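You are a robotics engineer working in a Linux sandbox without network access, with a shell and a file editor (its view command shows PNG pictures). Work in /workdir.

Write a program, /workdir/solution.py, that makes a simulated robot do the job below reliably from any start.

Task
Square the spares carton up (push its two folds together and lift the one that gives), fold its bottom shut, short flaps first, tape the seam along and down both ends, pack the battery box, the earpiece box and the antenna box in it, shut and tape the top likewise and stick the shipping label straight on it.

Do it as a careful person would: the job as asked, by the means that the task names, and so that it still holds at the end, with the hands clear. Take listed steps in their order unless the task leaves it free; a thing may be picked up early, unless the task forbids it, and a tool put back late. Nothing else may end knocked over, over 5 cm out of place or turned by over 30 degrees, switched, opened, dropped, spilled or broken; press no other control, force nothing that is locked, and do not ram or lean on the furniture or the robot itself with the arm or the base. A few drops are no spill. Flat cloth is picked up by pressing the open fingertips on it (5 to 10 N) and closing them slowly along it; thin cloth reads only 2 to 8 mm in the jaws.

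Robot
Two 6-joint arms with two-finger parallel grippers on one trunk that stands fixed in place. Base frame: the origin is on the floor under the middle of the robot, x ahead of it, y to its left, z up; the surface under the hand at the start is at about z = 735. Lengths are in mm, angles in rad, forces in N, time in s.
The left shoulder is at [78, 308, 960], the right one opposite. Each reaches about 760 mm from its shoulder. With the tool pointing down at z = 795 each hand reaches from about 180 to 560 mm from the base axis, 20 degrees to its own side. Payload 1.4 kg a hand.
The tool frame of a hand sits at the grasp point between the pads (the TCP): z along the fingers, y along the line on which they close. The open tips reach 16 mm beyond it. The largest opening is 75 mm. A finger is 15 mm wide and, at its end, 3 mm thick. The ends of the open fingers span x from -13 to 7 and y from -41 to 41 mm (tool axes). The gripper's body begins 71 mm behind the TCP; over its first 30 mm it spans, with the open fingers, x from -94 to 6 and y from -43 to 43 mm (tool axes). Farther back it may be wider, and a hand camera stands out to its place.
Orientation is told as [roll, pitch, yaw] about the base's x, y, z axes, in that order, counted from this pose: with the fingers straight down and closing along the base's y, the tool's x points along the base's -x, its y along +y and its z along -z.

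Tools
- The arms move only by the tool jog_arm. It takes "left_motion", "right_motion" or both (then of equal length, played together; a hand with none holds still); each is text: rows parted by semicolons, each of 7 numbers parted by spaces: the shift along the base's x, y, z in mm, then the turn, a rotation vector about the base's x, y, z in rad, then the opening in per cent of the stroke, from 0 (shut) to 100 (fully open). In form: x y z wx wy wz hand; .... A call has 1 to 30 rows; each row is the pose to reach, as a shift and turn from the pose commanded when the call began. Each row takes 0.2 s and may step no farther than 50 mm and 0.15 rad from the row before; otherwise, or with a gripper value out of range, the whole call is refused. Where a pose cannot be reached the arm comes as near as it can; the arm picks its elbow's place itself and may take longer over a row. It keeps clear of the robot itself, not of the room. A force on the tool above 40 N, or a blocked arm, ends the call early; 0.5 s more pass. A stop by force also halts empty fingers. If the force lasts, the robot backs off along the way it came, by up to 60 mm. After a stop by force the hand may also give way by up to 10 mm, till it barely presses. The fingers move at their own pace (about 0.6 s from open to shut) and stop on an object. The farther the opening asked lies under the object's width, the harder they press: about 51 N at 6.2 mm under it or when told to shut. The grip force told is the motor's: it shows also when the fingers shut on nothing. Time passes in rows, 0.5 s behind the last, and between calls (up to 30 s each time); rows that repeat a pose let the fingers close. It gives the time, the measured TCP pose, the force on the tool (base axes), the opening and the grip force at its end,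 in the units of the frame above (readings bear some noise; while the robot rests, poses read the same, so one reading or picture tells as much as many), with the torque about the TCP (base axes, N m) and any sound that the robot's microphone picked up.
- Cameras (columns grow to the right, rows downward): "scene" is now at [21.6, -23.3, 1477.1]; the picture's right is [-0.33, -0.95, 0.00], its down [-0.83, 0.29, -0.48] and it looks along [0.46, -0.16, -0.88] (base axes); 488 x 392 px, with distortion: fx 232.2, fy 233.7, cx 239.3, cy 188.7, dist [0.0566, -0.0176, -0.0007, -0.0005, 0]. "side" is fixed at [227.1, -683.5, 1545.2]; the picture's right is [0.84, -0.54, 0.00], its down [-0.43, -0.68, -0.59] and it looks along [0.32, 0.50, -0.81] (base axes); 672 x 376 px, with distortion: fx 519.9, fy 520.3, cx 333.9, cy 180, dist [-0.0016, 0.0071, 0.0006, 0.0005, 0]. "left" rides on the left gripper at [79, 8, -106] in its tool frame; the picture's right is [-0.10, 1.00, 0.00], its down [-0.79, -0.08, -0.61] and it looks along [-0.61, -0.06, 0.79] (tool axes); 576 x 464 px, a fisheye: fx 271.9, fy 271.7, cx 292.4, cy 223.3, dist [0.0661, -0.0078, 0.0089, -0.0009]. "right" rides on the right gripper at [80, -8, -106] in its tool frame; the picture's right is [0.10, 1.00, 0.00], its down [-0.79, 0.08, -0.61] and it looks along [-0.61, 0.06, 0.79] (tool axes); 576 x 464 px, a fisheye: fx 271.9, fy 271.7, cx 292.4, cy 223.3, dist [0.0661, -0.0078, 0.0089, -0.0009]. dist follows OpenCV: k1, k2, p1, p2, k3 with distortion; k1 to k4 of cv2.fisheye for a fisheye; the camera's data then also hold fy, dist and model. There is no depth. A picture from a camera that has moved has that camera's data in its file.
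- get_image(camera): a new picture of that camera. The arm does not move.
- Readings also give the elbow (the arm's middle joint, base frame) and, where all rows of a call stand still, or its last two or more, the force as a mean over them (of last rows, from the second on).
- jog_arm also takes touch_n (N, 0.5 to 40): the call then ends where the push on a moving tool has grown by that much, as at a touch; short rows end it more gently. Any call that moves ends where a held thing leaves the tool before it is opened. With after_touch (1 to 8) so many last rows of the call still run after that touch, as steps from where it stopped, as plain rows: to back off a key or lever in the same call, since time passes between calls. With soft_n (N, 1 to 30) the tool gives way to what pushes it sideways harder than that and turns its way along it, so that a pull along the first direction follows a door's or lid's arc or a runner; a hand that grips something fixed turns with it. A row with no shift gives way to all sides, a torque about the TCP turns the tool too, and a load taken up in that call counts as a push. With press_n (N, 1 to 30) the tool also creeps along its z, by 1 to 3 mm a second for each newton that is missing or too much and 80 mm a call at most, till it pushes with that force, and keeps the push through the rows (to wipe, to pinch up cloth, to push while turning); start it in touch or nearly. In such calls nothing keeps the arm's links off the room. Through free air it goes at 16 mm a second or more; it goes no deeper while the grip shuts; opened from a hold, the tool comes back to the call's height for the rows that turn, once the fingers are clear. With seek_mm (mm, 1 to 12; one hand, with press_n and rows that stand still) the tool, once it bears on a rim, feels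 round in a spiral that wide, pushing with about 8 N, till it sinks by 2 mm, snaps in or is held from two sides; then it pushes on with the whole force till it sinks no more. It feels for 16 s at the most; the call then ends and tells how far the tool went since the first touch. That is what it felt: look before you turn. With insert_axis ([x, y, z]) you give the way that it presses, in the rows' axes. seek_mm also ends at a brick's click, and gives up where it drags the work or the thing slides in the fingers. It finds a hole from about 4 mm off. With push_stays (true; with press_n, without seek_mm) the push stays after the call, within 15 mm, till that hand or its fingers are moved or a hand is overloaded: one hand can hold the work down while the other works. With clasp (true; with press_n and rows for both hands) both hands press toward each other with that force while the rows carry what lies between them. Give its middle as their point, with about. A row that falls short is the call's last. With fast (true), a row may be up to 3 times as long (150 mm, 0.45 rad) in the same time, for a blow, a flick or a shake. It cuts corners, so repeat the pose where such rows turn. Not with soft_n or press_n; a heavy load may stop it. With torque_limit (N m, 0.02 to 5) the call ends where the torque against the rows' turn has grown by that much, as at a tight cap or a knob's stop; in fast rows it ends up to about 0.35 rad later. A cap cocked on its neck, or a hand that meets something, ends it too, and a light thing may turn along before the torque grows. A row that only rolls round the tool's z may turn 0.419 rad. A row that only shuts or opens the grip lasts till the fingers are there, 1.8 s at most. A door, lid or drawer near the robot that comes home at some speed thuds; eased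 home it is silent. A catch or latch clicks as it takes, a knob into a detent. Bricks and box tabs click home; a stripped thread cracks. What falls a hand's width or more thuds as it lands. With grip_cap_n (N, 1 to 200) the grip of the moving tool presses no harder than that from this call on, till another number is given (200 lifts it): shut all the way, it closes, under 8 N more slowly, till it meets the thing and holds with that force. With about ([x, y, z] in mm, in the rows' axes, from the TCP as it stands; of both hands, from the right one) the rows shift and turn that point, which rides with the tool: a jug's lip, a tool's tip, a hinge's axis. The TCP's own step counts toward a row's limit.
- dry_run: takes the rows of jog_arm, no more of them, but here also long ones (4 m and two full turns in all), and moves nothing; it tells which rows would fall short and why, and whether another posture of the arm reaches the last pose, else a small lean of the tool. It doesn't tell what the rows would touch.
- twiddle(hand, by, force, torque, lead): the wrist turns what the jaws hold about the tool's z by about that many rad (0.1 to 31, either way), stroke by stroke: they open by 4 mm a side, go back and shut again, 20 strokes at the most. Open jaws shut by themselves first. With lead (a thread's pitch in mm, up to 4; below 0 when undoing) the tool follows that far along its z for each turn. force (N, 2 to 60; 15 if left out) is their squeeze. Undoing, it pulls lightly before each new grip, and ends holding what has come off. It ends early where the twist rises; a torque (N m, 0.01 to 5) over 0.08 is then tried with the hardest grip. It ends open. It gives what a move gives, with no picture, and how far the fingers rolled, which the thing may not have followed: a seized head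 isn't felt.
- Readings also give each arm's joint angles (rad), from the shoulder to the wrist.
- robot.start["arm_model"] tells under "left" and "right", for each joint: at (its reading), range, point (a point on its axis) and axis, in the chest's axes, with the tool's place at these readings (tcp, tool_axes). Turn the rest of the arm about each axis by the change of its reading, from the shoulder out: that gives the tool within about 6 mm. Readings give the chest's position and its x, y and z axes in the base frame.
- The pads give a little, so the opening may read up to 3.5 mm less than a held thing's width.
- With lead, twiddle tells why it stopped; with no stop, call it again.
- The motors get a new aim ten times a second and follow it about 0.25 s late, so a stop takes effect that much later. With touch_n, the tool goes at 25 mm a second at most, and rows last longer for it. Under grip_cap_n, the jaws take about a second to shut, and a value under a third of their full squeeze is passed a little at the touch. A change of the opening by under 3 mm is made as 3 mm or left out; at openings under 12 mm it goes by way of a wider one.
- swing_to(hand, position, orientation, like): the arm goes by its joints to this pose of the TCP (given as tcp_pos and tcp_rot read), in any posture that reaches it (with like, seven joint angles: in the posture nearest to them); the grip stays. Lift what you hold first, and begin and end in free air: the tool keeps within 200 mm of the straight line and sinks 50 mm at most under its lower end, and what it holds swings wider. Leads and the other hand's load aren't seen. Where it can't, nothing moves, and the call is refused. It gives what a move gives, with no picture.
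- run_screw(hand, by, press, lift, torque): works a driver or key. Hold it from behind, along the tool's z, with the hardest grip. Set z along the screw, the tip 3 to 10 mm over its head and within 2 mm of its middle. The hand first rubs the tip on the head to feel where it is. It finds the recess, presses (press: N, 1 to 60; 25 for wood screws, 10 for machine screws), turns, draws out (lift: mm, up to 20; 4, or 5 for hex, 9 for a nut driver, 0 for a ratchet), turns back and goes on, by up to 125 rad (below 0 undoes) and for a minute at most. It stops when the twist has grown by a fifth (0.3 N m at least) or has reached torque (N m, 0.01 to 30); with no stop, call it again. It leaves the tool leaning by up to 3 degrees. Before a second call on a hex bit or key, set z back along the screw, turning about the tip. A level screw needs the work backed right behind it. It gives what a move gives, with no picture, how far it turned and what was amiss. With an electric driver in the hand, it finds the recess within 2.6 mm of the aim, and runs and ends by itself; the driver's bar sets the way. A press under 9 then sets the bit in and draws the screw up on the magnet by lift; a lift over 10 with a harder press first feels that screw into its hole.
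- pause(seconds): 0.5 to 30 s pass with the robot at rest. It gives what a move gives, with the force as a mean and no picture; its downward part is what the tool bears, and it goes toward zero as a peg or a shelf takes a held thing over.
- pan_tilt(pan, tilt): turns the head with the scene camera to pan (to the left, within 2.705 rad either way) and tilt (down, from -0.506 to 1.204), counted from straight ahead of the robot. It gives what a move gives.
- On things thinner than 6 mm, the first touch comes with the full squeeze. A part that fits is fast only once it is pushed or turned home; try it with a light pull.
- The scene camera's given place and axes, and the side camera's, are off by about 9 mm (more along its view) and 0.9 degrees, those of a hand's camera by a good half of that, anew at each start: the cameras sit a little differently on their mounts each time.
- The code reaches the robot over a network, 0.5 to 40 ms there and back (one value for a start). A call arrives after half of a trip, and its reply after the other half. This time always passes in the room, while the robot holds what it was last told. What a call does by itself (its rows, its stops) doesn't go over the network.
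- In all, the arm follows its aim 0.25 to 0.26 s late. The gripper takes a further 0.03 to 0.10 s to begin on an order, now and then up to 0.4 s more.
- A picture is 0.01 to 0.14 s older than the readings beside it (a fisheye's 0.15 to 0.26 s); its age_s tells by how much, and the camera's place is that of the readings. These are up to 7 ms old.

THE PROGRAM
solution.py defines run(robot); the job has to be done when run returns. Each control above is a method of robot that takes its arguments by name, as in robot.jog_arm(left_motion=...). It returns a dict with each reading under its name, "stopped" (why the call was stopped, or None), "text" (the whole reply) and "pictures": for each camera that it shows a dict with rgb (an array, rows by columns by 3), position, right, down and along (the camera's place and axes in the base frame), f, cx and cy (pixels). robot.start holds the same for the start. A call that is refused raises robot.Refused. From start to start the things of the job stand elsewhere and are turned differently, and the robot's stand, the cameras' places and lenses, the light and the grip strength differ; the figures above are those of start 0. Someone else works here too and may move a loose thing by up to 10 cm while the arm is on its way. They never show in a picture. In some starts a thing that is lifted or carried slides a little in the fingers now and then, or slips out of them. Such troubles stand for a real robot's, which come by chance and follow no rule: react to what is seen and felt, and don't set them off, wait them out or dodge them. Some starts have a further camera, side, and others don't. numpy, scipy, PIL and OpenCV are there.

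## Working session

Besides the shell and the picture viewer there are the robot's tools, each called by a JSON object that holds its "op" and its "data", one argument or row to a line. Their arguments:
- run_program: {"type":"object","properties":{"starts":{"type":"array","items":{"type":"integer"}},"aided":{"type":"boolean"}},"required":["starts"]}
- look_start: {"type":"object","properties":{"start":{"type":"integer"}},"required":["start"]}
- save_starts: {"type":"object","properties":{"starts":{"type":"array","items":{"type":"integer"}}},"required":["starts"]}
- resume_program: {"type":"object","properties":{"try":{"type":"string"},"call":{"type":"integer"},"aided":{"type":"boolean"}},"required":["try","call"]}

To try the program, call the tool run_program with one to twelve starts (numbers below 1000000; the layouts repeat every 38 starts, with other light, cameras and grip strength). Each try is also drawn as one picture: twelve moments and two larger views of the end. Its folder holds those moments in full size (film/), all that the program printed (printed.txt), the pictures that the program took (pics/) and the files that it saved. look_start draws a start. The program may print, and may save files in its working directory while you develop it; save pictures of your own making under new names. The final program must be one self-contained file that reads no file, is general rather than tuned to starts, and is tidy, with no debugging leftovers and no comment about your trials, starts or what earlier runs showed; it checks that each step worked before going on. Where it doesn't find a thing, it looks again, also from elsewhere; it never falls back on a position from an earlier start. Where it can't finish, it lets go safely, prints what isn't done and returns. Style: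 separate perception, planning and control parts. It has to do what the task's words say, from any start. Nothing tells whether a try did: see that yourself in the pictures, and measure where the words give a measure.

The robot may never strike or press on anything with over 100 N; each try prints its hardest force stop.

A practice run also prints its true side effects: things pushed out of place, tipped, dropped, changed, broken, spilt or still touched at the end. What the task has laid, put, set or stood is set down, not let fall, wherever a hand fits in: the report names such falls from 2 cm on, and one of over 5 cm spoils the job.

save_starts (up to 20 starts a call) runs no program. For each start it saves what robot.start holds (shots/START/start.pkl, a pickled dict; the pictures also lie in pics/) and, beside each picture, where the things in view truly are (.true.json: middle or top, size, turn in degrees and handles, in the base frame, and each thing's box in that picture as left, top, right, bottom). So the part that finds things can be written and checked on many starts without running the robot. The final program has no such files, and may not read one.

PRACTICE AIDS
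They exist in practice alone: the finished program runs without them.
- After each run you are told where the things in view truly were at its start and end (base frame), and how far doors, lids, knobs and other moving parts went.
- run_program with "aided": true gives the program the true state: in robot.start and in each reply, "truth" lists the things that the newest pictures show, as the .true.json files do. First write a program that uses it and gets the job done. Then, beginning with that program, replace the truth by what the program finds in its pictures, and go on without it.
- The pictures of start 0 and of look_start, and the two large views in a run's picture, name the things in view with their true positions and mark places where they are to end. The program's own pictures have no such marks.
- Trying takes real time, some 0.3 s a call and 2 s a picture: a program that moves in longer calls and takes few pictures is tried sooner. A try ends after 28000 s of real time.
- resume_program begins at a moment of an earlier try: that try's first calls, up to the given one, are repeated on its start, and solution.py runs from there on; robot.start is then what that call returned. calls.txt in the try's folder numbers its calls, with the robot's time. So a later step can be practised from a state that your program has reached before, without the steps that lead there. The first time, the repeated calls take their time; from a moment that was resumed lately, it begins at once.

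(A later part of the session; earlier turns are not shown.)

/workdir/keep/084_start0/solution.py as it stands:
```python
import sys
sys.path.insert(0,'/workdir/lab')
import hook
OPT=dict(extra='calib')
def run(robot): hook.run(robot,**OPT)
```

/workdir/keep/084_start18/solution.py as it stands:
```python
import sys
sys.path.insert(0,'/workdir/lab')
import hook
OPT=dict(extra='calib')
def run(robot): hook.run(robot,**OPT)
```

View /workdir/tmp/ends.png

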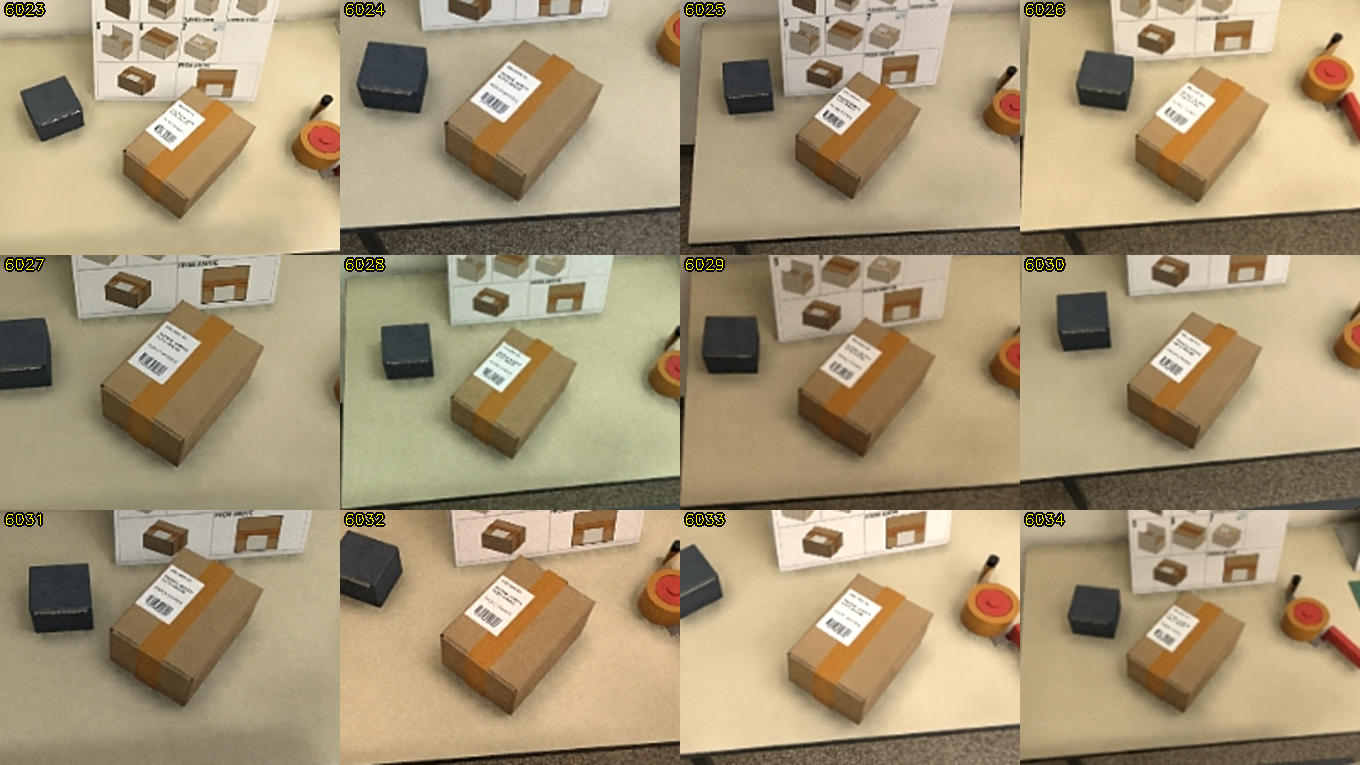

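View /workdir/tmp/far_top2.png

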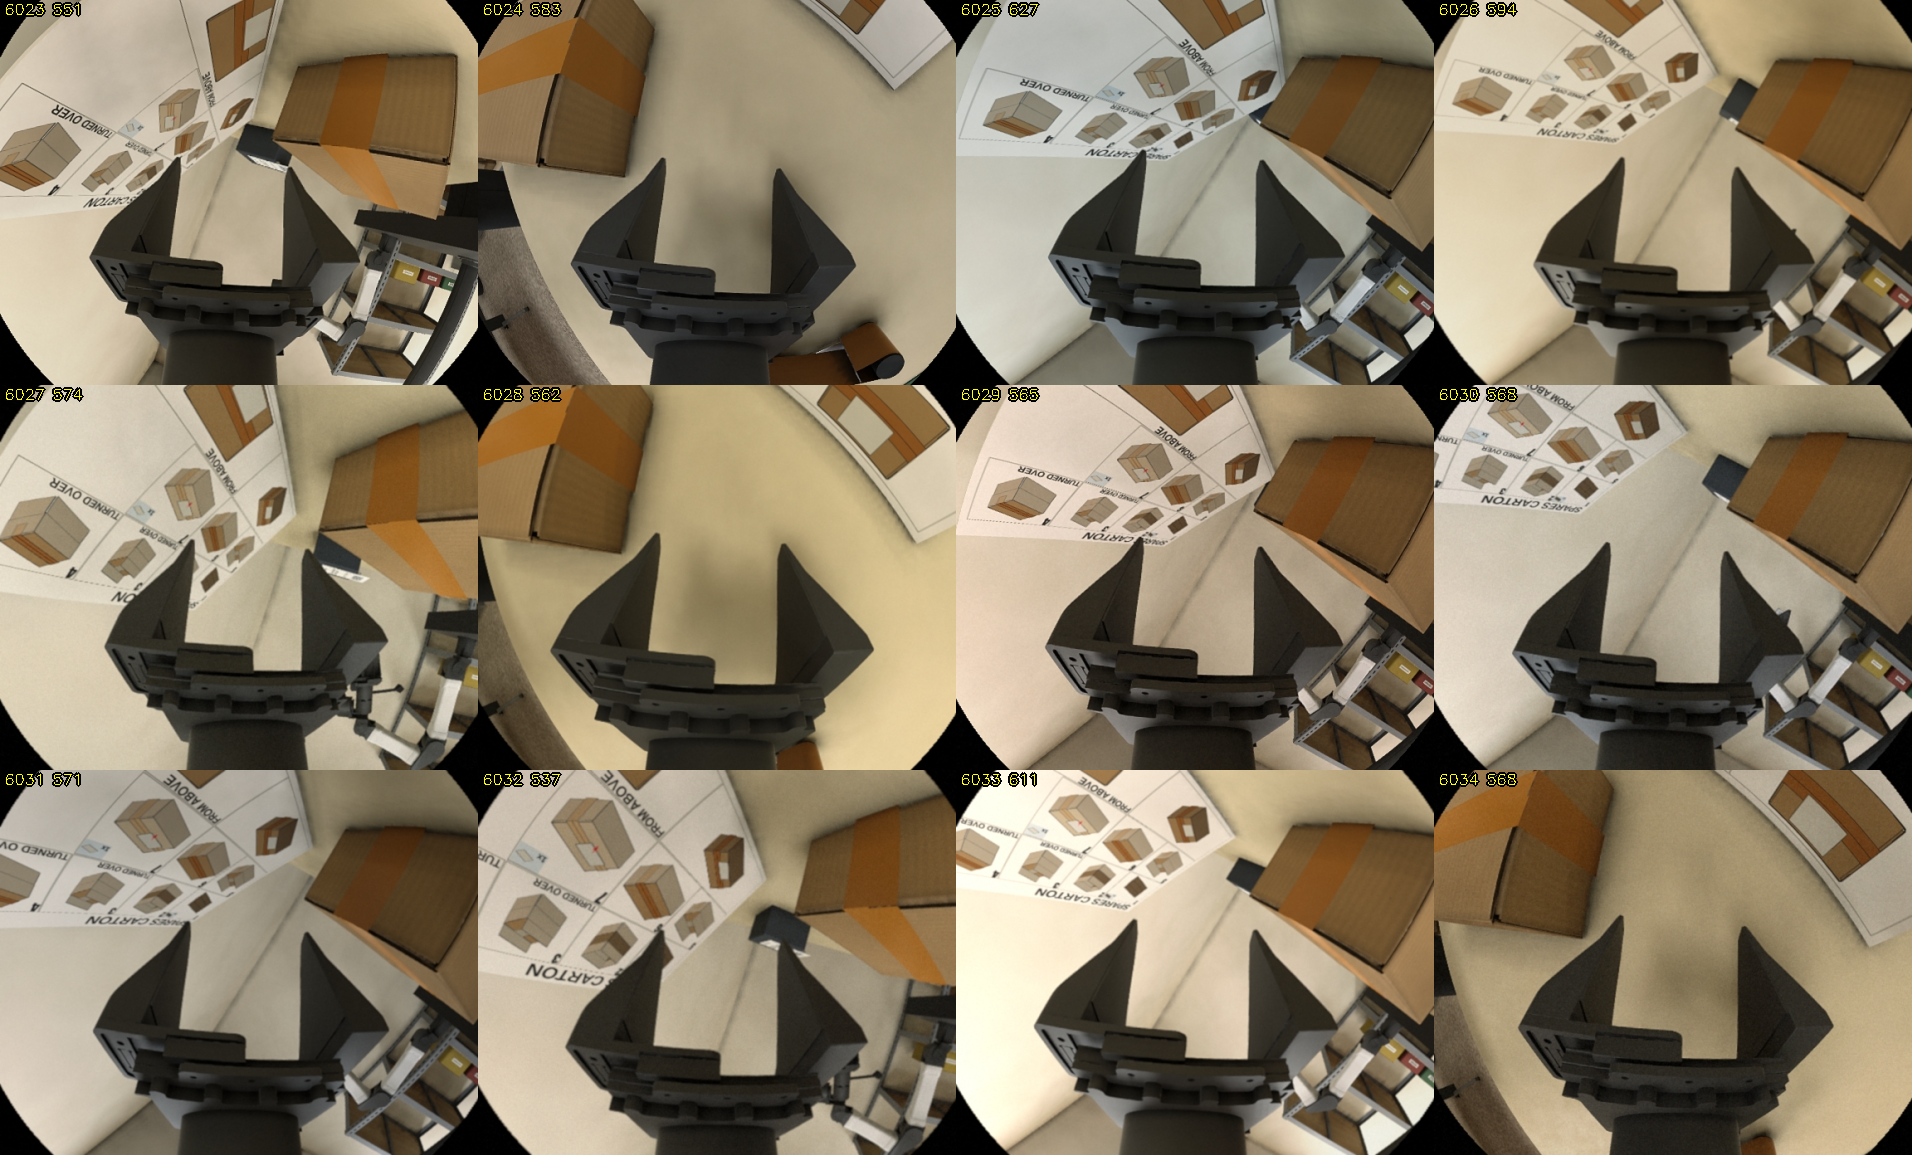

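```bash
cd /workdir && grep -n "not between the fingers\|does not give" solution.py; ls runs/144_start6027; head -5 runs/144_start6027/calls.txt | cut -c1-400; ls runs/144_start6027/pics | wc -l
```

```text
2448:            raise Failed(f'the {box.name} is not between the fingers')
2459:            raise Failed('the flap is not between the fingers')
2490:            raise Failed("the tape gun's handle is not between the fingers")
2555:                raise Failed('the fold does not give')
2675:                raise Failed(f'the {side} flap does not give')
2717:                raise Failed(f'the {side} flap does not give')
2940:        raise Failed('the label is not between the fingers')
calls.txt
film
film.png
pics
printed.txt
solution.py
1 2.8 s jog_arm
2 3.5 s swing_to
3 5.2 s jog_arm
4 6.0 s swing_to
5 7.1 s pan_tilt
310
```

```bash
cd /workdir && sed -n 2395,2500p solution.py
```

```text
        ways = {hand: way for hand, way in ways.items() if way.score > 0} or ways
        for hand, way in ways.items():
            self.arms.loads[hand] = FINGERTIPS
            self.arms.travel(hand, workable(way, f'drag the {name}').aim(0, 0))
        self.eyes.confirm(name, hand if len(ways) == 1 else None)
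        last = len(way.p) - 1
        self.arms.go(step=8, **aims([1], 0))
        self.arms.go(rise=2.5, **aims([1, 1], force))
        level = min(self.arms.point(hand)[2], way.tip(1)[2])
        for i in range(2, last):
            self.arms.go(step=10, turn=0.05, **aims([i], force, 0.45 * force + 0.2))
            if self.arms.point(hand)[2] < level - 15:
                raise Failed(f'the fingertips slipped off the {name}')
        self.arms.go(step=15, **aims([last - 1, last], 0))
        self.arms.loads.update(dict.fromkeys(ways, Load()))

    def drag_carton(self, spot):
        self.drag(shut_dragging_ways(self.carton, spot, self.arms.obstacles('carton')), 'carton', 5)
        self.things['carton'] = self.carton.put(spot)

    def park_box(self, keep_out):
        """Slides one box out of the way or into reach; False if none needs it."""
        boxes = self.see_boxes()
        moves = parking_moves(boxes, keep_out, self.arms.obstacles('table', *BOX_SIZES), self.layout)
        if moves:
            self.slide_box(*moves[0])
        return bool(moves)

    def slide_box(self, box, goal):
        """By its sides or, where the fingers have no room there, by its top and if need be half way."""
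        obstacles = self.arms.around('left', box.name)
        way = sliding_way(box, goal, obstacles)
        if way.score > 0.1:
            self.grip_box(box, way)
            self.arms.go(step=12, left=[way.aim(i) for i in CARRYING])
            self.arms.go(step=15, cap=200, left=[Aim(grip=(box.size[1] + 14) / STROKE)] * 3 + [way.aim(-1)])
        else:
            goal = goal if box_dragging_way(box, goal, obstacles).score > 0 else box.toward(goal, 0.5)
            self.drag({'left': box_dragging_way(box, goal, obstacles)}, box.name, 4)
        self.things[box.name] = goal

    def grip_box(self, box, way):
        opening = opening_for(box, self.arms.obstacles(box.name))
        self.arms.travel('left', workable(way, f'take the {box.name}').aim(0, opening))
        seen = find_box(self.eyes.confirm(box.name, 'left'), box, 25, self.table) or box
        aside = np.clip(box.local(seen.origin)[1], -20, 20) * (abs(wrapped(seen.yaw - box.yaw, 180)) < 8)
        self.arms.go(step=12, left=[Aim(p + aside * box.b) for p in way.p[:2]])
        self.arms.jaws('left', *[0] * 10, cap=BOX_SQUEEZE)
        self.check_box(box, 10)

    def check_box(self, box, slack=4):
        if np.abs(self.arms.width('left') + 1 - box.size[1:]).min() > slack:
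            raise Failed(f'the {box.name} is not between the fingers')

    def pinch(self, way):
        """The left hand comes down over an upright flap and shuts on it."""
        self.arms.travel('left', way.aim(0, 60))
        self.arms.go(step=15, left=way.aim(1))
        self.arms.jaws('left', 30, 10, 0, 0, 0, cap=200)
        self.check_pinch()

    def check_pinch(self):
        if not 1 < self.arms.width('left') < 7:
            raise Failed('the flap is not between the fingers')

    def unpinch(self):
        self.arms.go(left=[Aim(push=ZERO)] + [Aim(grip=grip) for grip in (15, 30, 45, 60)])
        aim = self.arms.aims['left']
        self.arms.go(step=15, left=Aim(aim.p - 45 * aim.R[:, 2] + 15 * EZ))

    def tow(self, spot):
        way = workable(towing_way(self.carton, spot, self.arms.around('left', 'carton')), 'tow the carton')
        self.pinch(way)
        self.things['carton'] = self.carton.put(spot)
        self.arms.go(step=10, turn=0.04, left=[way.aim(i, push=0.8 * EZ) for i in CARRYING])
        self.unpinch()

    # The tape gun -----------------------------------------------------------------------------------------------------

    def take_gun(self, way):
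        gun = self.things['gun']
        self.arms.travel('right', workable(way, 'take the tape gun').aim(0, 60))
        self.eyes.confirm('gun', 'right')
        self.arms.go(step=15, right=way.aim(1))
        self.arms.go(cap=200, right=[Aim(grip=grip) for grip in (40, 30, 0, 0, 0)])
        self.check_gun()
        self.grip, self.grasp, self.gun_spot = gun.local(way.p[1]), gun.R.T @ way.R[1], self.things.pop('gun')
        self.arms.loads['right'] = Load((Gun.ROLLER - self.grip) @ self.grasp, (Gun.BALANCE - self.grip) @ self.grasp,
                                        Gun.WEIGHT, gun_balls(self.grasp, self.grip))
        self.arms.go(step=10, right=Aim(way.p[1] + 25 * EZ))
        self.check_gun()

    def check_gun(self):
        if not 17 < self.arms.width('right') < 27:
            raise Failed("the tape gun's handle is not between the fingers")

    def put_gun(self, spot):
        p, R = spot.world(self.grip), spot.R @ self.grasp
        self.arms.go(turn=0.08, right=Aim(p + 25 * EZ, R))
        self.arms.go(step=8, right=Aim(p))
        self.arms.loads['right'], self.things['gun'], self.grasp = Load(), spot, None
        self.arms.go(right=[Aim(), Aim(), Aim(grip=30), Aim(grip=45), Aim(grip=60), Aim(), Aim(p + 55 * EZ)])

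    def put_gun_back(self):
        if self.grasp is not None and self.arms.width('right') < 10:
```

```bash
cd /workdir && sed -n 2640,2935p solution.py
```

```text
                self.fold_short_flap(standing[0], way)
            else:
                self.tow(spot)
        elif carton.back < 30 and (self.cramped or not carton.near(taping_spot, 20, 5)):
            self.tow(taping_spot)
        else:
            return self.fold_long_flaps()

    def lies_flat(self, side):
        """A short flap that springs back too far would jam the long ones, so it is overfolded again if in doubt."""
        times = self.overfolded.count(side)
        return times > 0 and getattr(self.carton, side) > np.interp(times, (1, 2, 3), (87.5, 79, 66))

    def splay(self, side):
        """A long flap that leans inward blocks the short ones."""
        self.jammed = False
        way = workable(splaying_way(self.carton, side, self.arms.around('left', 'carton')), 'bend a long flap out')
        self.pinch(way)
        self.things['carton'] = replace(self.carton, **{side: 0})
        self.arms.go(step=6, turn=0.05, left=[way.aim(i, push=-3 * EZ) for i in (1, 2, 3)])
        self.arms.pause(3)
        self.arms.go(step=6, turn=0.05, left=[way.aim(i) for i in (4, 5)])
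        self.unpinch()

    def fold_short_flap(self, side, way):
        arms, angle = self.arms, getattr(self.carton, side)
        first = min(1 + np.abs(SHORT_FOLD[1:] - angle).argmin(), ON_TIPS)
        arms.loads['right'] = FINGERTIPS
        arms.travel('right', Aim(way.p[first] + 28 * EZ, way.R[first], 0))
        self.unfolded.add(side)
        if first < ON_TIPS:
            arms.go(step=8, right=[way.aim(i, push=-7 * EZ) for i in range(first, ON_TIPS)])
            tip = way.tip(ON_TIPS) * vec(1, 1, 0) + arms.point('right') * EZ
            self.jammed = tip[2] > way.tip(ON_TIPS - 1)[2] + 15
            if self.jammed:
                raise Failed(f'the {side} flap does not give')
            arms.go(rise=3, right=[tip_aim(tip, way.R[i], push=-2.5 * EZ) for i in (ON_TIPS - 1, ON_TIPS)])
        self.overfold_flap(side, way)
        arms.go(right=[way.aim(i, push=ZERO) for i in range(len(SHORT_FOLD) - 2, ON_TIPS - 4, -1)])
        self.things['carton'] = replace(self.carton, **{side: 88})

    def overfold_flap(self, side, way):
        """Holds a short flap far beyond flat for a while, so that it springs back to flat."""
        arms, down = self.arms, np.interp(SHORT_FOLD, (100, 145), (3, 6.5))
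        for i in (ON_TIPS + 1, ON_TIPS + 2):
            for force in range(3, 17, 3):
                arms.go(step=8, right=way.aim(i, push=-force * EZ))
                if arms.point('right')[2] < way.tip(i)[2] + 5:
                    break
            else:
                raise Failed(f'the {side} flap is stuck')
        arms.go(step=8, turn=0.06, right=[way.aim(i, push=-down[i] * EZ) for i in range(ON_TIPS + 3, len(down))])
        arms.pause(10)
        self.overfolded.append(side)

    def fold_long_flaps(self):
        standing = [side for side in LONG_FLAPS if getattr(self.carton, side) < 33]
        if standing:
            self.fold_long_flap(standing[0])
        return not standing

    def fold_long_flap(self, side):
        arms, outward = self.arms, self.carton.crease(side)[1][:, 0]
        way = workable(long_folding_way(self.carton, side, self.arms.around('left', 'carton')), 'fold a long flap')
        down = np.interp(LONG_FOLD, (0, 25, 45, 60, 90), (10, 11, 9, 14, 14))
        inward = np.interp(LONG_FOLD, (0, 10, 20, 45), (0, 3, 3, 0))
        if self.tries and side == 'back':
            self.hold_short_flap(way)
        first = 1 + np.abs(LONG_FOLD[1:] - getattr(self.carton, side)).argmin()
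        arms.travel('left', Aim(way.p[first] + 25 * EZ, way.R[first], 0))
        self.unfolded.add(side)
        aims = [way.aim(i, 0, -down[i] * EZ - inward[i] * outward) for i in range(len(down))]
        for last in sorted({first, 4, 5, 6, 9}):
            arms.go(step=10, turn=0.07, left=aims[first:last + 1])
            first = last + 1
            if arms.point('left')[2] > way.tip(last)[2] + (18 if last < 9 else 25):
                self.overfolded, self.tries = [] if self.tries else self.overfolded, self.tries + 1
                raise Failed(f'the {side} flap does not give')
        if arms.point('left')[2] < self.carton.rim - 15:
            raise Failed(f'the fingertips slipped off the {side} flap')
        arms.pause(6)
        arms.go(left=[Aim(push=ZERO), Aim(way.p[-1] + 45 * EZ + 5 * outward),
                      Aim(way.p[-1] + 95 * EZ + 15 * outward, way.R[-3])])
        self.things['carton'], self.unfolded = replace(self.carton, **{side: 52}), set()
        self.free('right')

    def hold_short_flap(self, folding):
        """The right hand keeps a short flap that has sprung back from jamming the long one."""
        way = flap_holding_way(self.carton, folding, self.arms.around('right', 'carton'))
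        if way.score > 0:
            self.arms.travel('right', way.aim(0, 0))
            self.arms.go(step=10, right=way.aim(1))

    # Taping -----------------------------------------------------------------------------------------------------------

    def tape(self):
        ajar = replace(self.carton, front=52, back=52), {side: (10, 52) for side in self.unfolded}
        carton, spot = self.see_carton(ajar, (self.carton.shut(), {})), self.layout.taping[self.carton.rim]
        self.unfolded = set()
        if carton.front > 80 and self.is_taped():
            return True
        if not self.fold_long_flaps():
            return False
        if self.cramped or not self.layout.suits_taping(carton):
            return self.drag_carton(spot)
        way = gun_way(self.see_gun(), self.arms.around('right', 'gun'))
        if way.score < 0.15 and not self.move_gun(self.layout.ready, 6):
            return False
        self.take_gun(way)
        self.arms.go(right=Aim(self.arms.aims['right'].p + 60 * EZ))
        self.check_gun()
        self.hold_seam()
        self.tries += 1
        Taping(self, vec((0, 4, 2), (0, -2.5, 0), (0, -8, 2))[self.tries % 3]).run()
        self.put_gun_back()

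    def is_taped(self):
        """The head sees the seam and the left end; the right hand has to look at the right end."""
        carton, picture, edge = self.carton, self.eyes.picture(), HALF_LONG - 8
        if (taped_share(picture, carton, (-edge, 0, 4), (edge, 0, 4)) < 0.94
                or taped_share(picture, carton, (-HALF_LONG, 0, -6), (-HALF_LONG, 0, -38)) < 0.85):
            return False
        picture = self.eyes.look_at('right', carton.at(HALF_LONG, 0, -25), carton.a, 200, 0.8)
        carton = find_again(picture, carton)
        return taped_share(picture, carton, (HALF_LONG, 0, -6), (HALF_LONG, 0, -38)) > 0.85

    def hold_seam(self):
        way = workable(seam_holding_way(self.carton, self.arms.obstacles('carton')), 'hold the long flaps')
        self.arms.travel('left', way.aim(0, 100))
        self.eyes.confirm('carton')
        self.unfolded.update(LONG_FLAPS)
        self.arms.go(step=12, left=[way.aim(1, push=-3 * EZ), way.aim(2, push=-8 * EZ)])
        if self.arms.point('left')[2] > self.carton.rim - 15:
            self.arms.go(left=Aim(push=-22 * EZ))
        if not -15 < self.arms.point('left')[2] - self.carton.rim < 30:
            raise Failed('the long flaps are not held flat')
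        self.things['carton'], self.unfolded = self.carton.shut(), set()

    # Turning the carton over ------------------------------------------------------------------------------------------

    def turn_over(self):
        upright, spot = self.layout.packing, self.layout.rolling
        carton = self.see_carton((spot.put(self.carton), {}), turn=25)
        roll = find_roll(self.eyes.picture(), carton)
        if roll == 180:
            self.things['carton'], self.overfolded = upright.put(carton), []
        elif roll == 90:
            lying = Block(vec(carton.x, carton.y, TABLE + HALF_WIDE), carton.R @ rx(-90), TALL_HALF)
            self.roll([lying] + rolling_blocks(spot, upright)[ON_SIDE:])
        elif self.cramped or not carton.near(spot, 22, 8):
            self.drag_carton(spot)
        else:
            self.roll(rolling_blocks(carton, upright))
        return roll == 180

    def roll(self, blocks):
        """Clasps the end walls near an upper edge, and rolls the carton over backward between the fingers."""
        def aims(stations, force):
            return {hand: [way.aim(i, 0, TOWARD_MIDDLE[hand] * force * blocks[i].R[:, 0] - downs[i] * EZ)
                           for i in stations] for hand, way in ways.items()}

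        def apart(i, out, back):
            return {hand: Aim(way.p[i] - TOWARD_MIDDLE[hand] * out * blocks[i].R[:, 0] - back * way.R[i][:, 2],
                              way.R[i], 0, ZERO) for hand, way in ways.items()}

        arms, obstacles, downs = self.arms, self.arms.obstacles('carton'), [row[4] for row in ROLLING[-len(blocks):]]
        ways = {hand: workable(clasping_way(hand, blocks, obstacles), 'turn the carton over') for hand in HANDS}
        for hand, aim in apart(0, 25, 0).items():
            arms.loads[hand] = Load(13 * EZ)
            arms.travel(hand, aim)
        arms.go(step=8, rise=2.5, **{hand: aims([0], 0)[hand] + aims([0], 10)[hand] for hand in HANDS})
        for last in range(1, len(blocks)):
            if min(abs(arms.force(hand) @ blocks[last - 1].R[:, 0]) for hand in HANDS) < 2.5:
                raise Failed('the carton slipped out of the clasp')
            arms.go(step=12, turn=0.05, **aims([last], 10))
        arms.go(**aims([last], 0))
        arms.go(step=15, **apart(last, 12, 35))
        arms.loads.update(dict.fromkeys(HANDS, Load()))
        self.things['carton'] = self.layout.packing

    # Packing ----------------------------------------------------------------------------------------------------------

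    def pack(self):
        if self.unchecked:
            self.look_inside(self.see_standing())
        if len(self.packed) == len(BOX_SIZES):
            return True
        carton, boxes, self.unchecked = self.see_standing(), self.see_boxes(), None
        box, spot = boxes[0], self.layout.filling(carton, boxes)
        if self.cramped or not carton.near(spot, 12, 4):
            return self.tow(spot)
        way = grasping_way(box, self.arms.around('left', box.name))
        if way.score < 0.05 and self.park_box([carton.body()]):
            return False
        self.take_box(box, way)
        self.put_box(box, self.carton)
        self.look_inside(self.carton)

    def take_box(self, box, way):
        """Lifts a box, and takes it over the carton with room for it to swing down in the fingers."""
        arms, (length, width, height) = self.arms, box.size
        self.grip_box(box, way)
        self.check_box(box)
        level = box.world(grid((15 - length / 2, 0, length / 2 - 15), [0], [height / 2]).T)
        middles = np.r_[level, [way.tip(1) - (length - FROM_END - width / 2) * EZ]]
        arms.loads['left'] = Load(balls=np.c_[(middles - way.p[1]) @ way.R[1], [width / 2 + 3] * 4])
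        self.carried, self.unchecked = (self.things.pop(box.name), way), box.name
        arms.go(step=15, left=way.aim(0))
        self.check_box(box)
        arms.travel('left', packing_aim(self.carton, ENTRY, 0, HOVER))
        self.check_box(box)
        self.eyes.confirm('carton')
        self.things['carton'] = find_again(self.eyes.picture(), self.carton)

    def put_box_back(self):
        """Lays a box that is still in the fingers back on the table."""
        arms, (box, way) = self.arms, self.carried or (None, None)
        if box and arms.width('left') > 15:
            if norm(self.carton.local(arms.point('left'))[:2]) < HALF_WIDE:
                arms.go(step=15, left=[packing_aim(self.carton, ENTRY, 0, z, push=ZERO)
                                       for z in np.linspace(max(arms.point('left')[2], 780), HOVER, 4)])
            aims = laying_aims(box, way)
            arms.travel('left', aims[0])
            arms.go(step=10, left=aims + [Aim()] * 2 + [Aim(grip=(box.size[1] + 14) / STROKE)] * 3 + [way.aim(0)])
        if box:
            self.things[box.name], self.carried = box, None

    def put_box(self, box, carton):
        """Sets a box on the floor and, gripped anew at its end, takes it to its lane, clear of the short flaps."""
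        def aims(*stations):
            return [packing_aim(carton, *station) for station in stations]

        def along():
            return carton.local(arms.point('left'))[0]

        arms, side, still = self.arms, BOX_SIDES[box.name], [Aim()] * 2
        loose = [Aim(grip=(arms.width('left') + 10) / STROKE)] * 4
        arms.go(step=15, left=aims((ENTRY, 0, 950), (ENTRY, 0, 880), (ENTRY, 0, 800)))
        for lane in side * INNER_LANE + vec(0, 9, -9):
            arms.go(step=8, left=aims((46, lane, 795, None, ZERO), (46, lane, 760), (46, lane, 753, None, -1.5 * EZ)))
            if arms.point('left')[2] < 768:
                break
        if arms.point('left')[2] > 792:
            raise Failed(f'the {box.name} does not come down flat')
        arms.loads['left'], self.carried, end = Load(), None, along() + FROM_END
        arms.go(step=6, left=loose + aims((end - 7, lane, 756, None, ZERO)) + still + [Aim(grip=0)] * 5)
        near, outer = max(along() - end + max(FAR_END, box.size[0] / 2) - 2, NEAREST), side * OUTER_LANE or lane
        arms.go(step=6, left=aims((near, lane, 760), (near, outer, 766)))
        if along() > near + 7:
            arms.go(rise=1, left=Aim(push=EZ - 2 * carton.a))
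        arms.go(step=6, left=aims((near, outer, 760, None, ZERO)) + still + loose)
        arms.go(step=12, cap=200, left=aims((near, outer, 785), (NEAREST, 0, 800)))
        if side > 0:
            arms.go(step=8, left=[Aim(grip=0)] * 3 + aims((NEAREST, 0, 755), (NEAREST - 8, 0, 755)))
            self.spread()
            arms.go(step=12, left=aims((NEAREST, 0, 800)))
        arms.go(step=18, left=aims((ENTRY, 0, 805), (ENTRY, 0, 880), (ENTRY, 0, 965)))

    def spread(self):
        """The fingers push two boxes apart, in steps so short that they stop before they crush them on the walls."""
        for grip in np.arange(24, 75, 4.5):
            self.arms.jaws('left', grip, grip)
            if self.arms.width('left') < grip * STROKE - 0.8:
                break
        self.arms.jaws('left', *[grip - 20] * 3)

    def look_inside(self, carton):
        """Notes whether the box that was carried last lies in the carton."""
        if is_inside(self.eyes.look_at('left', carton.at(0, 0, -75), EZ, 320), carton, self.unchecked):
            self.things.pop(self.unchecked, None)
            self.packed, self.unchecked = self.packed | {self.unchecked}, None

    # Labelling --------------------------------------------------------------------------------------------------------

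    def label(self):
        carton = self.see_carton((self.carton, {}))
        label = find_label(self.eyes.picture(), carton)
        if label:
            self.press_label(label)
            return True
        feeder = self.see_feeder()
        ways = partial(labelling_ways, feeder, obstacles=self.arms.obstacles('feeder', 'carton'))
        spot = self.layout.labelling(carton, ways)
        if self.cramped or not carton.near(spot, 15, 5):
            return self.drag_carton(spot)
        peeling, laying = ways(carton)
        self.peel_label(workable(peeling, 'take the label'), feeder.a)
        self.lay_label(workable(laying, 'lay the label'))

    def peel_label(self, way, onward):
        """The fingers reach farther after each miss, and draw back if they catch the feeder's plate as well."""
        arms, deeper = self.arms, min(7 * self.tries, 14)
        arms.travel('left', way.aim(0, 30))
        arms.go(step=8, cap=200, left=way.aim(1))
        self.tries += 1
        for depth in range(deeper, -15, -7):
```

```bash
cd /workdir && ls runs/144_start6027/pics | grep png | tr '\n' ' '; echo; ls runs/144_start6027/film; grep -n "get_image" runs/144_start6027/calls.txt | awk '{print $1,$2}' | tr '\n' ';'
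```

```text
000_left.png 000_right.png 000_scene.png 000_side.png 007_scene.png 009_scene.png 011_scene.png 012_scene.png 013_scene.png 014_scene.png 015_scene.png 017_left.png 020_left.png 022_left.png 024_left.png 027_left.png 029_left.png 031_left.png 034_left.png 036_left.png 038_left.png 041_left.png 043_left.png 046_scene.png 048_scene.png 050_right.png 053_right.png 055_right.png 057_right.png 060_right.png 062_right.png 064_right.png 067_right.png 069_right.png 071_right.png 073_right.png 076_right.png 078_scene.png 080_scene.png 081_scene.png 082_scene.png 083_scene.png 084_scene.png 085_scene.png 087_right.png 097_scene.png 098_scene.png 099_scene.png 100_scene.png 101_scene.png 104_left.png 111_scene.png 112_scene.png 113_scene.png 114_scene.png 117_left.png 132_scene.png 133_scene.png 134_scene.png 135_scene.png 139_scene.png 150_scene.png 151_scene.png 152_scene.png 153_scene.png 156_scene.png 188_scene.png 189_scene.png 198_scene.png 199_scene.png 212_scene.png 225_scene.png 233_scene.png 244_scene.png 255_scene.png 256_scene.png 257_scene.png 259_right.png 265_scene.png 269_scene.png 270_scene.png 274_scene.png 276_scene.png 278_scene.png 282_scene.png 287_scene.png 311_scene.png 312_scene.png 314_right.png 316_scene.png 317_scene.png 320_scene.png 330_scene.png 331_scene.png 360_scene.png 361_scene.png 362_scene.png 363_scene.png 364_scene.png 365_scene.png 367_left.png 374_scene.png 375_scene.png 376_scene.png 377_scene.png 385_scene.png 386_scene.png 387_scene.png 388_scene.png 390_left.png 395_scene.png 396_scene.png 405_left.png 407_scene.png 408_scene.png 409_scene.png 411_left.png 416_scene.png 417_scene.png 442_left.png 444_scene.png 445_scene.png 447_left.png 452_scene.png 453_scene.png 462_left.png 464_scene.png 474_scene.png 484_scene.png 492_scene.png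 502_scene.png 512_scene.png 513_scene.png 514_scene.png 516_right.png 522_scene.png 526_scene.png 527_scene.png 531_scene.png 533_scene.png 535_scene.png 539_scene.png 541_scene.png 546_scene.png 571_scene.png 572_scene.png 574_right.png 576_scene.png 577_scene.png 578_scene.png 595_scene.png 596_scene.png 605_scene.png 607_right.png 615_scene.png 
00_0s.png
01_199s.png
02_534s.png
03_611s.png
04_646s.png
05_783s.png
06_892s.png
07_942s.png
08_955s.png
09_1013s.png
10_1087s.png
11_1101s.png
6:6 7.2;8:8 8.7;10:10 10.0;11:11 10.1;12:12 10.2;13:13 10.5;14:14 10.6;16:16 14.1;18:18 15.7;20:20 17.4;22:22 19.0;24:24 21.8;26:26 24.4;28:28 25.8;30:30 27.9;32:32 31.1;34:34 32.9;36:36 35.1;38:38 37.5;40:40 42.1;42:42 45.4;44:44 50.1;46:46 52.1;48:48 53.9;50:50 56.4;52:52 57.9;54:54 60.1;56:56 62.9;58:58 66.5;60:60 68.4;62:62 69.8;64:64 71.0;66:66 74.8;68:68 79.8;70:70 83.3;71:71 83.4;72:72 86.2;73:73 86.4;74:74 86.6;75:75 86.8;77:77 88.5;85:85 100.4;86:86 100.5;87:87 100.6;88:88 100.8;89:89 101.0;91:91 107.5;97:97 119.7;98:98 119.8;99:99 120.0;100:100 120.2;102:102 129.0;115:115 144.4;116:116 144.5;117:117 144.7;118:118 144.9;121:121 154.2;131:131 169.1;132:132 169.2;133:133 169.4;134:134 169.6;137:137 178.1;165:165 266.6;166:166 267.3;174:174 293.4;175:175 293.6;186:186 328.3;197:197 364.8;205:205 382.3;215:215 406.2;225:225 432.5;226:226 432.6;227:227 432.9;229:229 437.1;235:235 447.8;239:239 459.0;240:240 459.1;244:244 464.1;246:246 465.4;248:248 466.6;252:252 472.1;257:257 479.9;280:280 524.8;281:281 525.1;283:283 529.8;285:285 534.4;286:286 534.5;289:289 540.4;299:299 553.8;300:300 553.9;328:328 593.6;329:329 593.8;330:330 593.8;331:331 594.0;332:332 594.2;333:333 594.3;335:335 596.8;342:342 610.9;343:343 611.0;344:344 611.2;345:345 611.4;353:353 628.9;354:354 629.0;355:355 629.2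;356:356 629.3;358:358 631.8;363:363 646.3;364:364 646.4;373:373 671.9;375:375 676.6;376:376 676.8;377:377 677.0;379:379 679.1;384:384 692.1;385:385 692.1;409:409 734.4;411:411 739.2;412:412 739.3;414:414 741.0;419:419 754.0;420:420 754.0;429:429 777.9;431:431 782.7;441:441 816.9;451:451 852.2;459:459 869.0;469:469 892.3;479:479 917.9;480:480 918.0;481:481 918.3;483:483 922.5;489:489 932.0;493:493 942.4;494:494 942.4;498:498 947.3;500:500 948.3;502:502 949.5;506:506 955.2;508:508 956.0;513:513 965.0;538:538 1012.4;539:539 1012.7;541:541 1015.7;543:543 1018.6;544:544 1018.7;545:545 1018.8;562:562 1065.7;563:563 1065.8;572:572 1087.3;574:574 1089.1;582:582 1100.7;
```

```bash
cd /workdir && cat > tmp/slipsheet.py <<'EOF'
import sys, cv2, numpy as np
d=sys.argv[1]; names=sys.argv[2:]
ims=[]
for n in names:
    im=cv2.imread(f'{d}/pics/{n}.png'); im=cv2.resize(im,(488,392)); cv2.putText(im,n,(5,18),0,0.6,(0,255,255),2); ims.append(im)
while len(ims)%3: ims.append(np.zeros_like(ims[0]))
cv2.imwrite('tmp/slipsheet.png',np.vstack([np.hstack(ims[i:i+3]) for i in range(0,len(ims),3)]))
EOF
python3 tmp/slipsheet.py runs/144_start6027 365_scene 367_left 377_scene 388_scene 390_left 405_left; sed -n 326,376p runs/144_start6027/calls.txt | tr '\n' ';'
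```

```text
326 591.1 s jog_arm;327 593.6 s jog_arm;328 593.6 s get_image;329 593.8 s get_image;330 593.8 s get_image;331 594.0 s get_image;332 594.2 s get_image;333 594.3 s get_image;334 596.8 s jog_arm;335 596.8 s get_image;336 599.1 s jog_arm;337 605.0 s jog_arm;338 605.7 s jog_arm;339 607.1 s jog_arm;340 608.6 s jog_arm;341 610.9 s jog_arm;342 610.9 s get_image;343 611.0 s get_image;344 611.2 s get_image;345 611.4 s get_image;346 616.6 s jog_arm;347 617.8 s jog_arm;348 619.6 s jog_arm;349 621.8 s jog_arm;350 623.5 s jog_arm;351 624.9 s jog_arm;352 628.9 s jog_arm;353 628.9 s get_image;354 629.0 s get_image;355 629.2 s get_image;356 629.3 s get_image;357 631.8 s jog_arm;358 631.8 s get_image;359 634.1 s jog_arm;360 638.0 s jog_arm;361 639.5 s jog_arm;362 646.3 s jog_arm;363 646.3 s get_image;364 646.4 s get_image;365 650.4 s jog_arm;366 652.9 s jog_arm;367 657.3 s jog_arm;368 659.4 s jog_arm;369 661.5 s jog_arm;370 663.6 s jog_arm;371 666.5 s jog_arm;372 671.8 s jog_arm;373 671.9 s get_image;374 676.6 s jog_arm;375 676.6 s get_image;376 676.8 s get_image;
```

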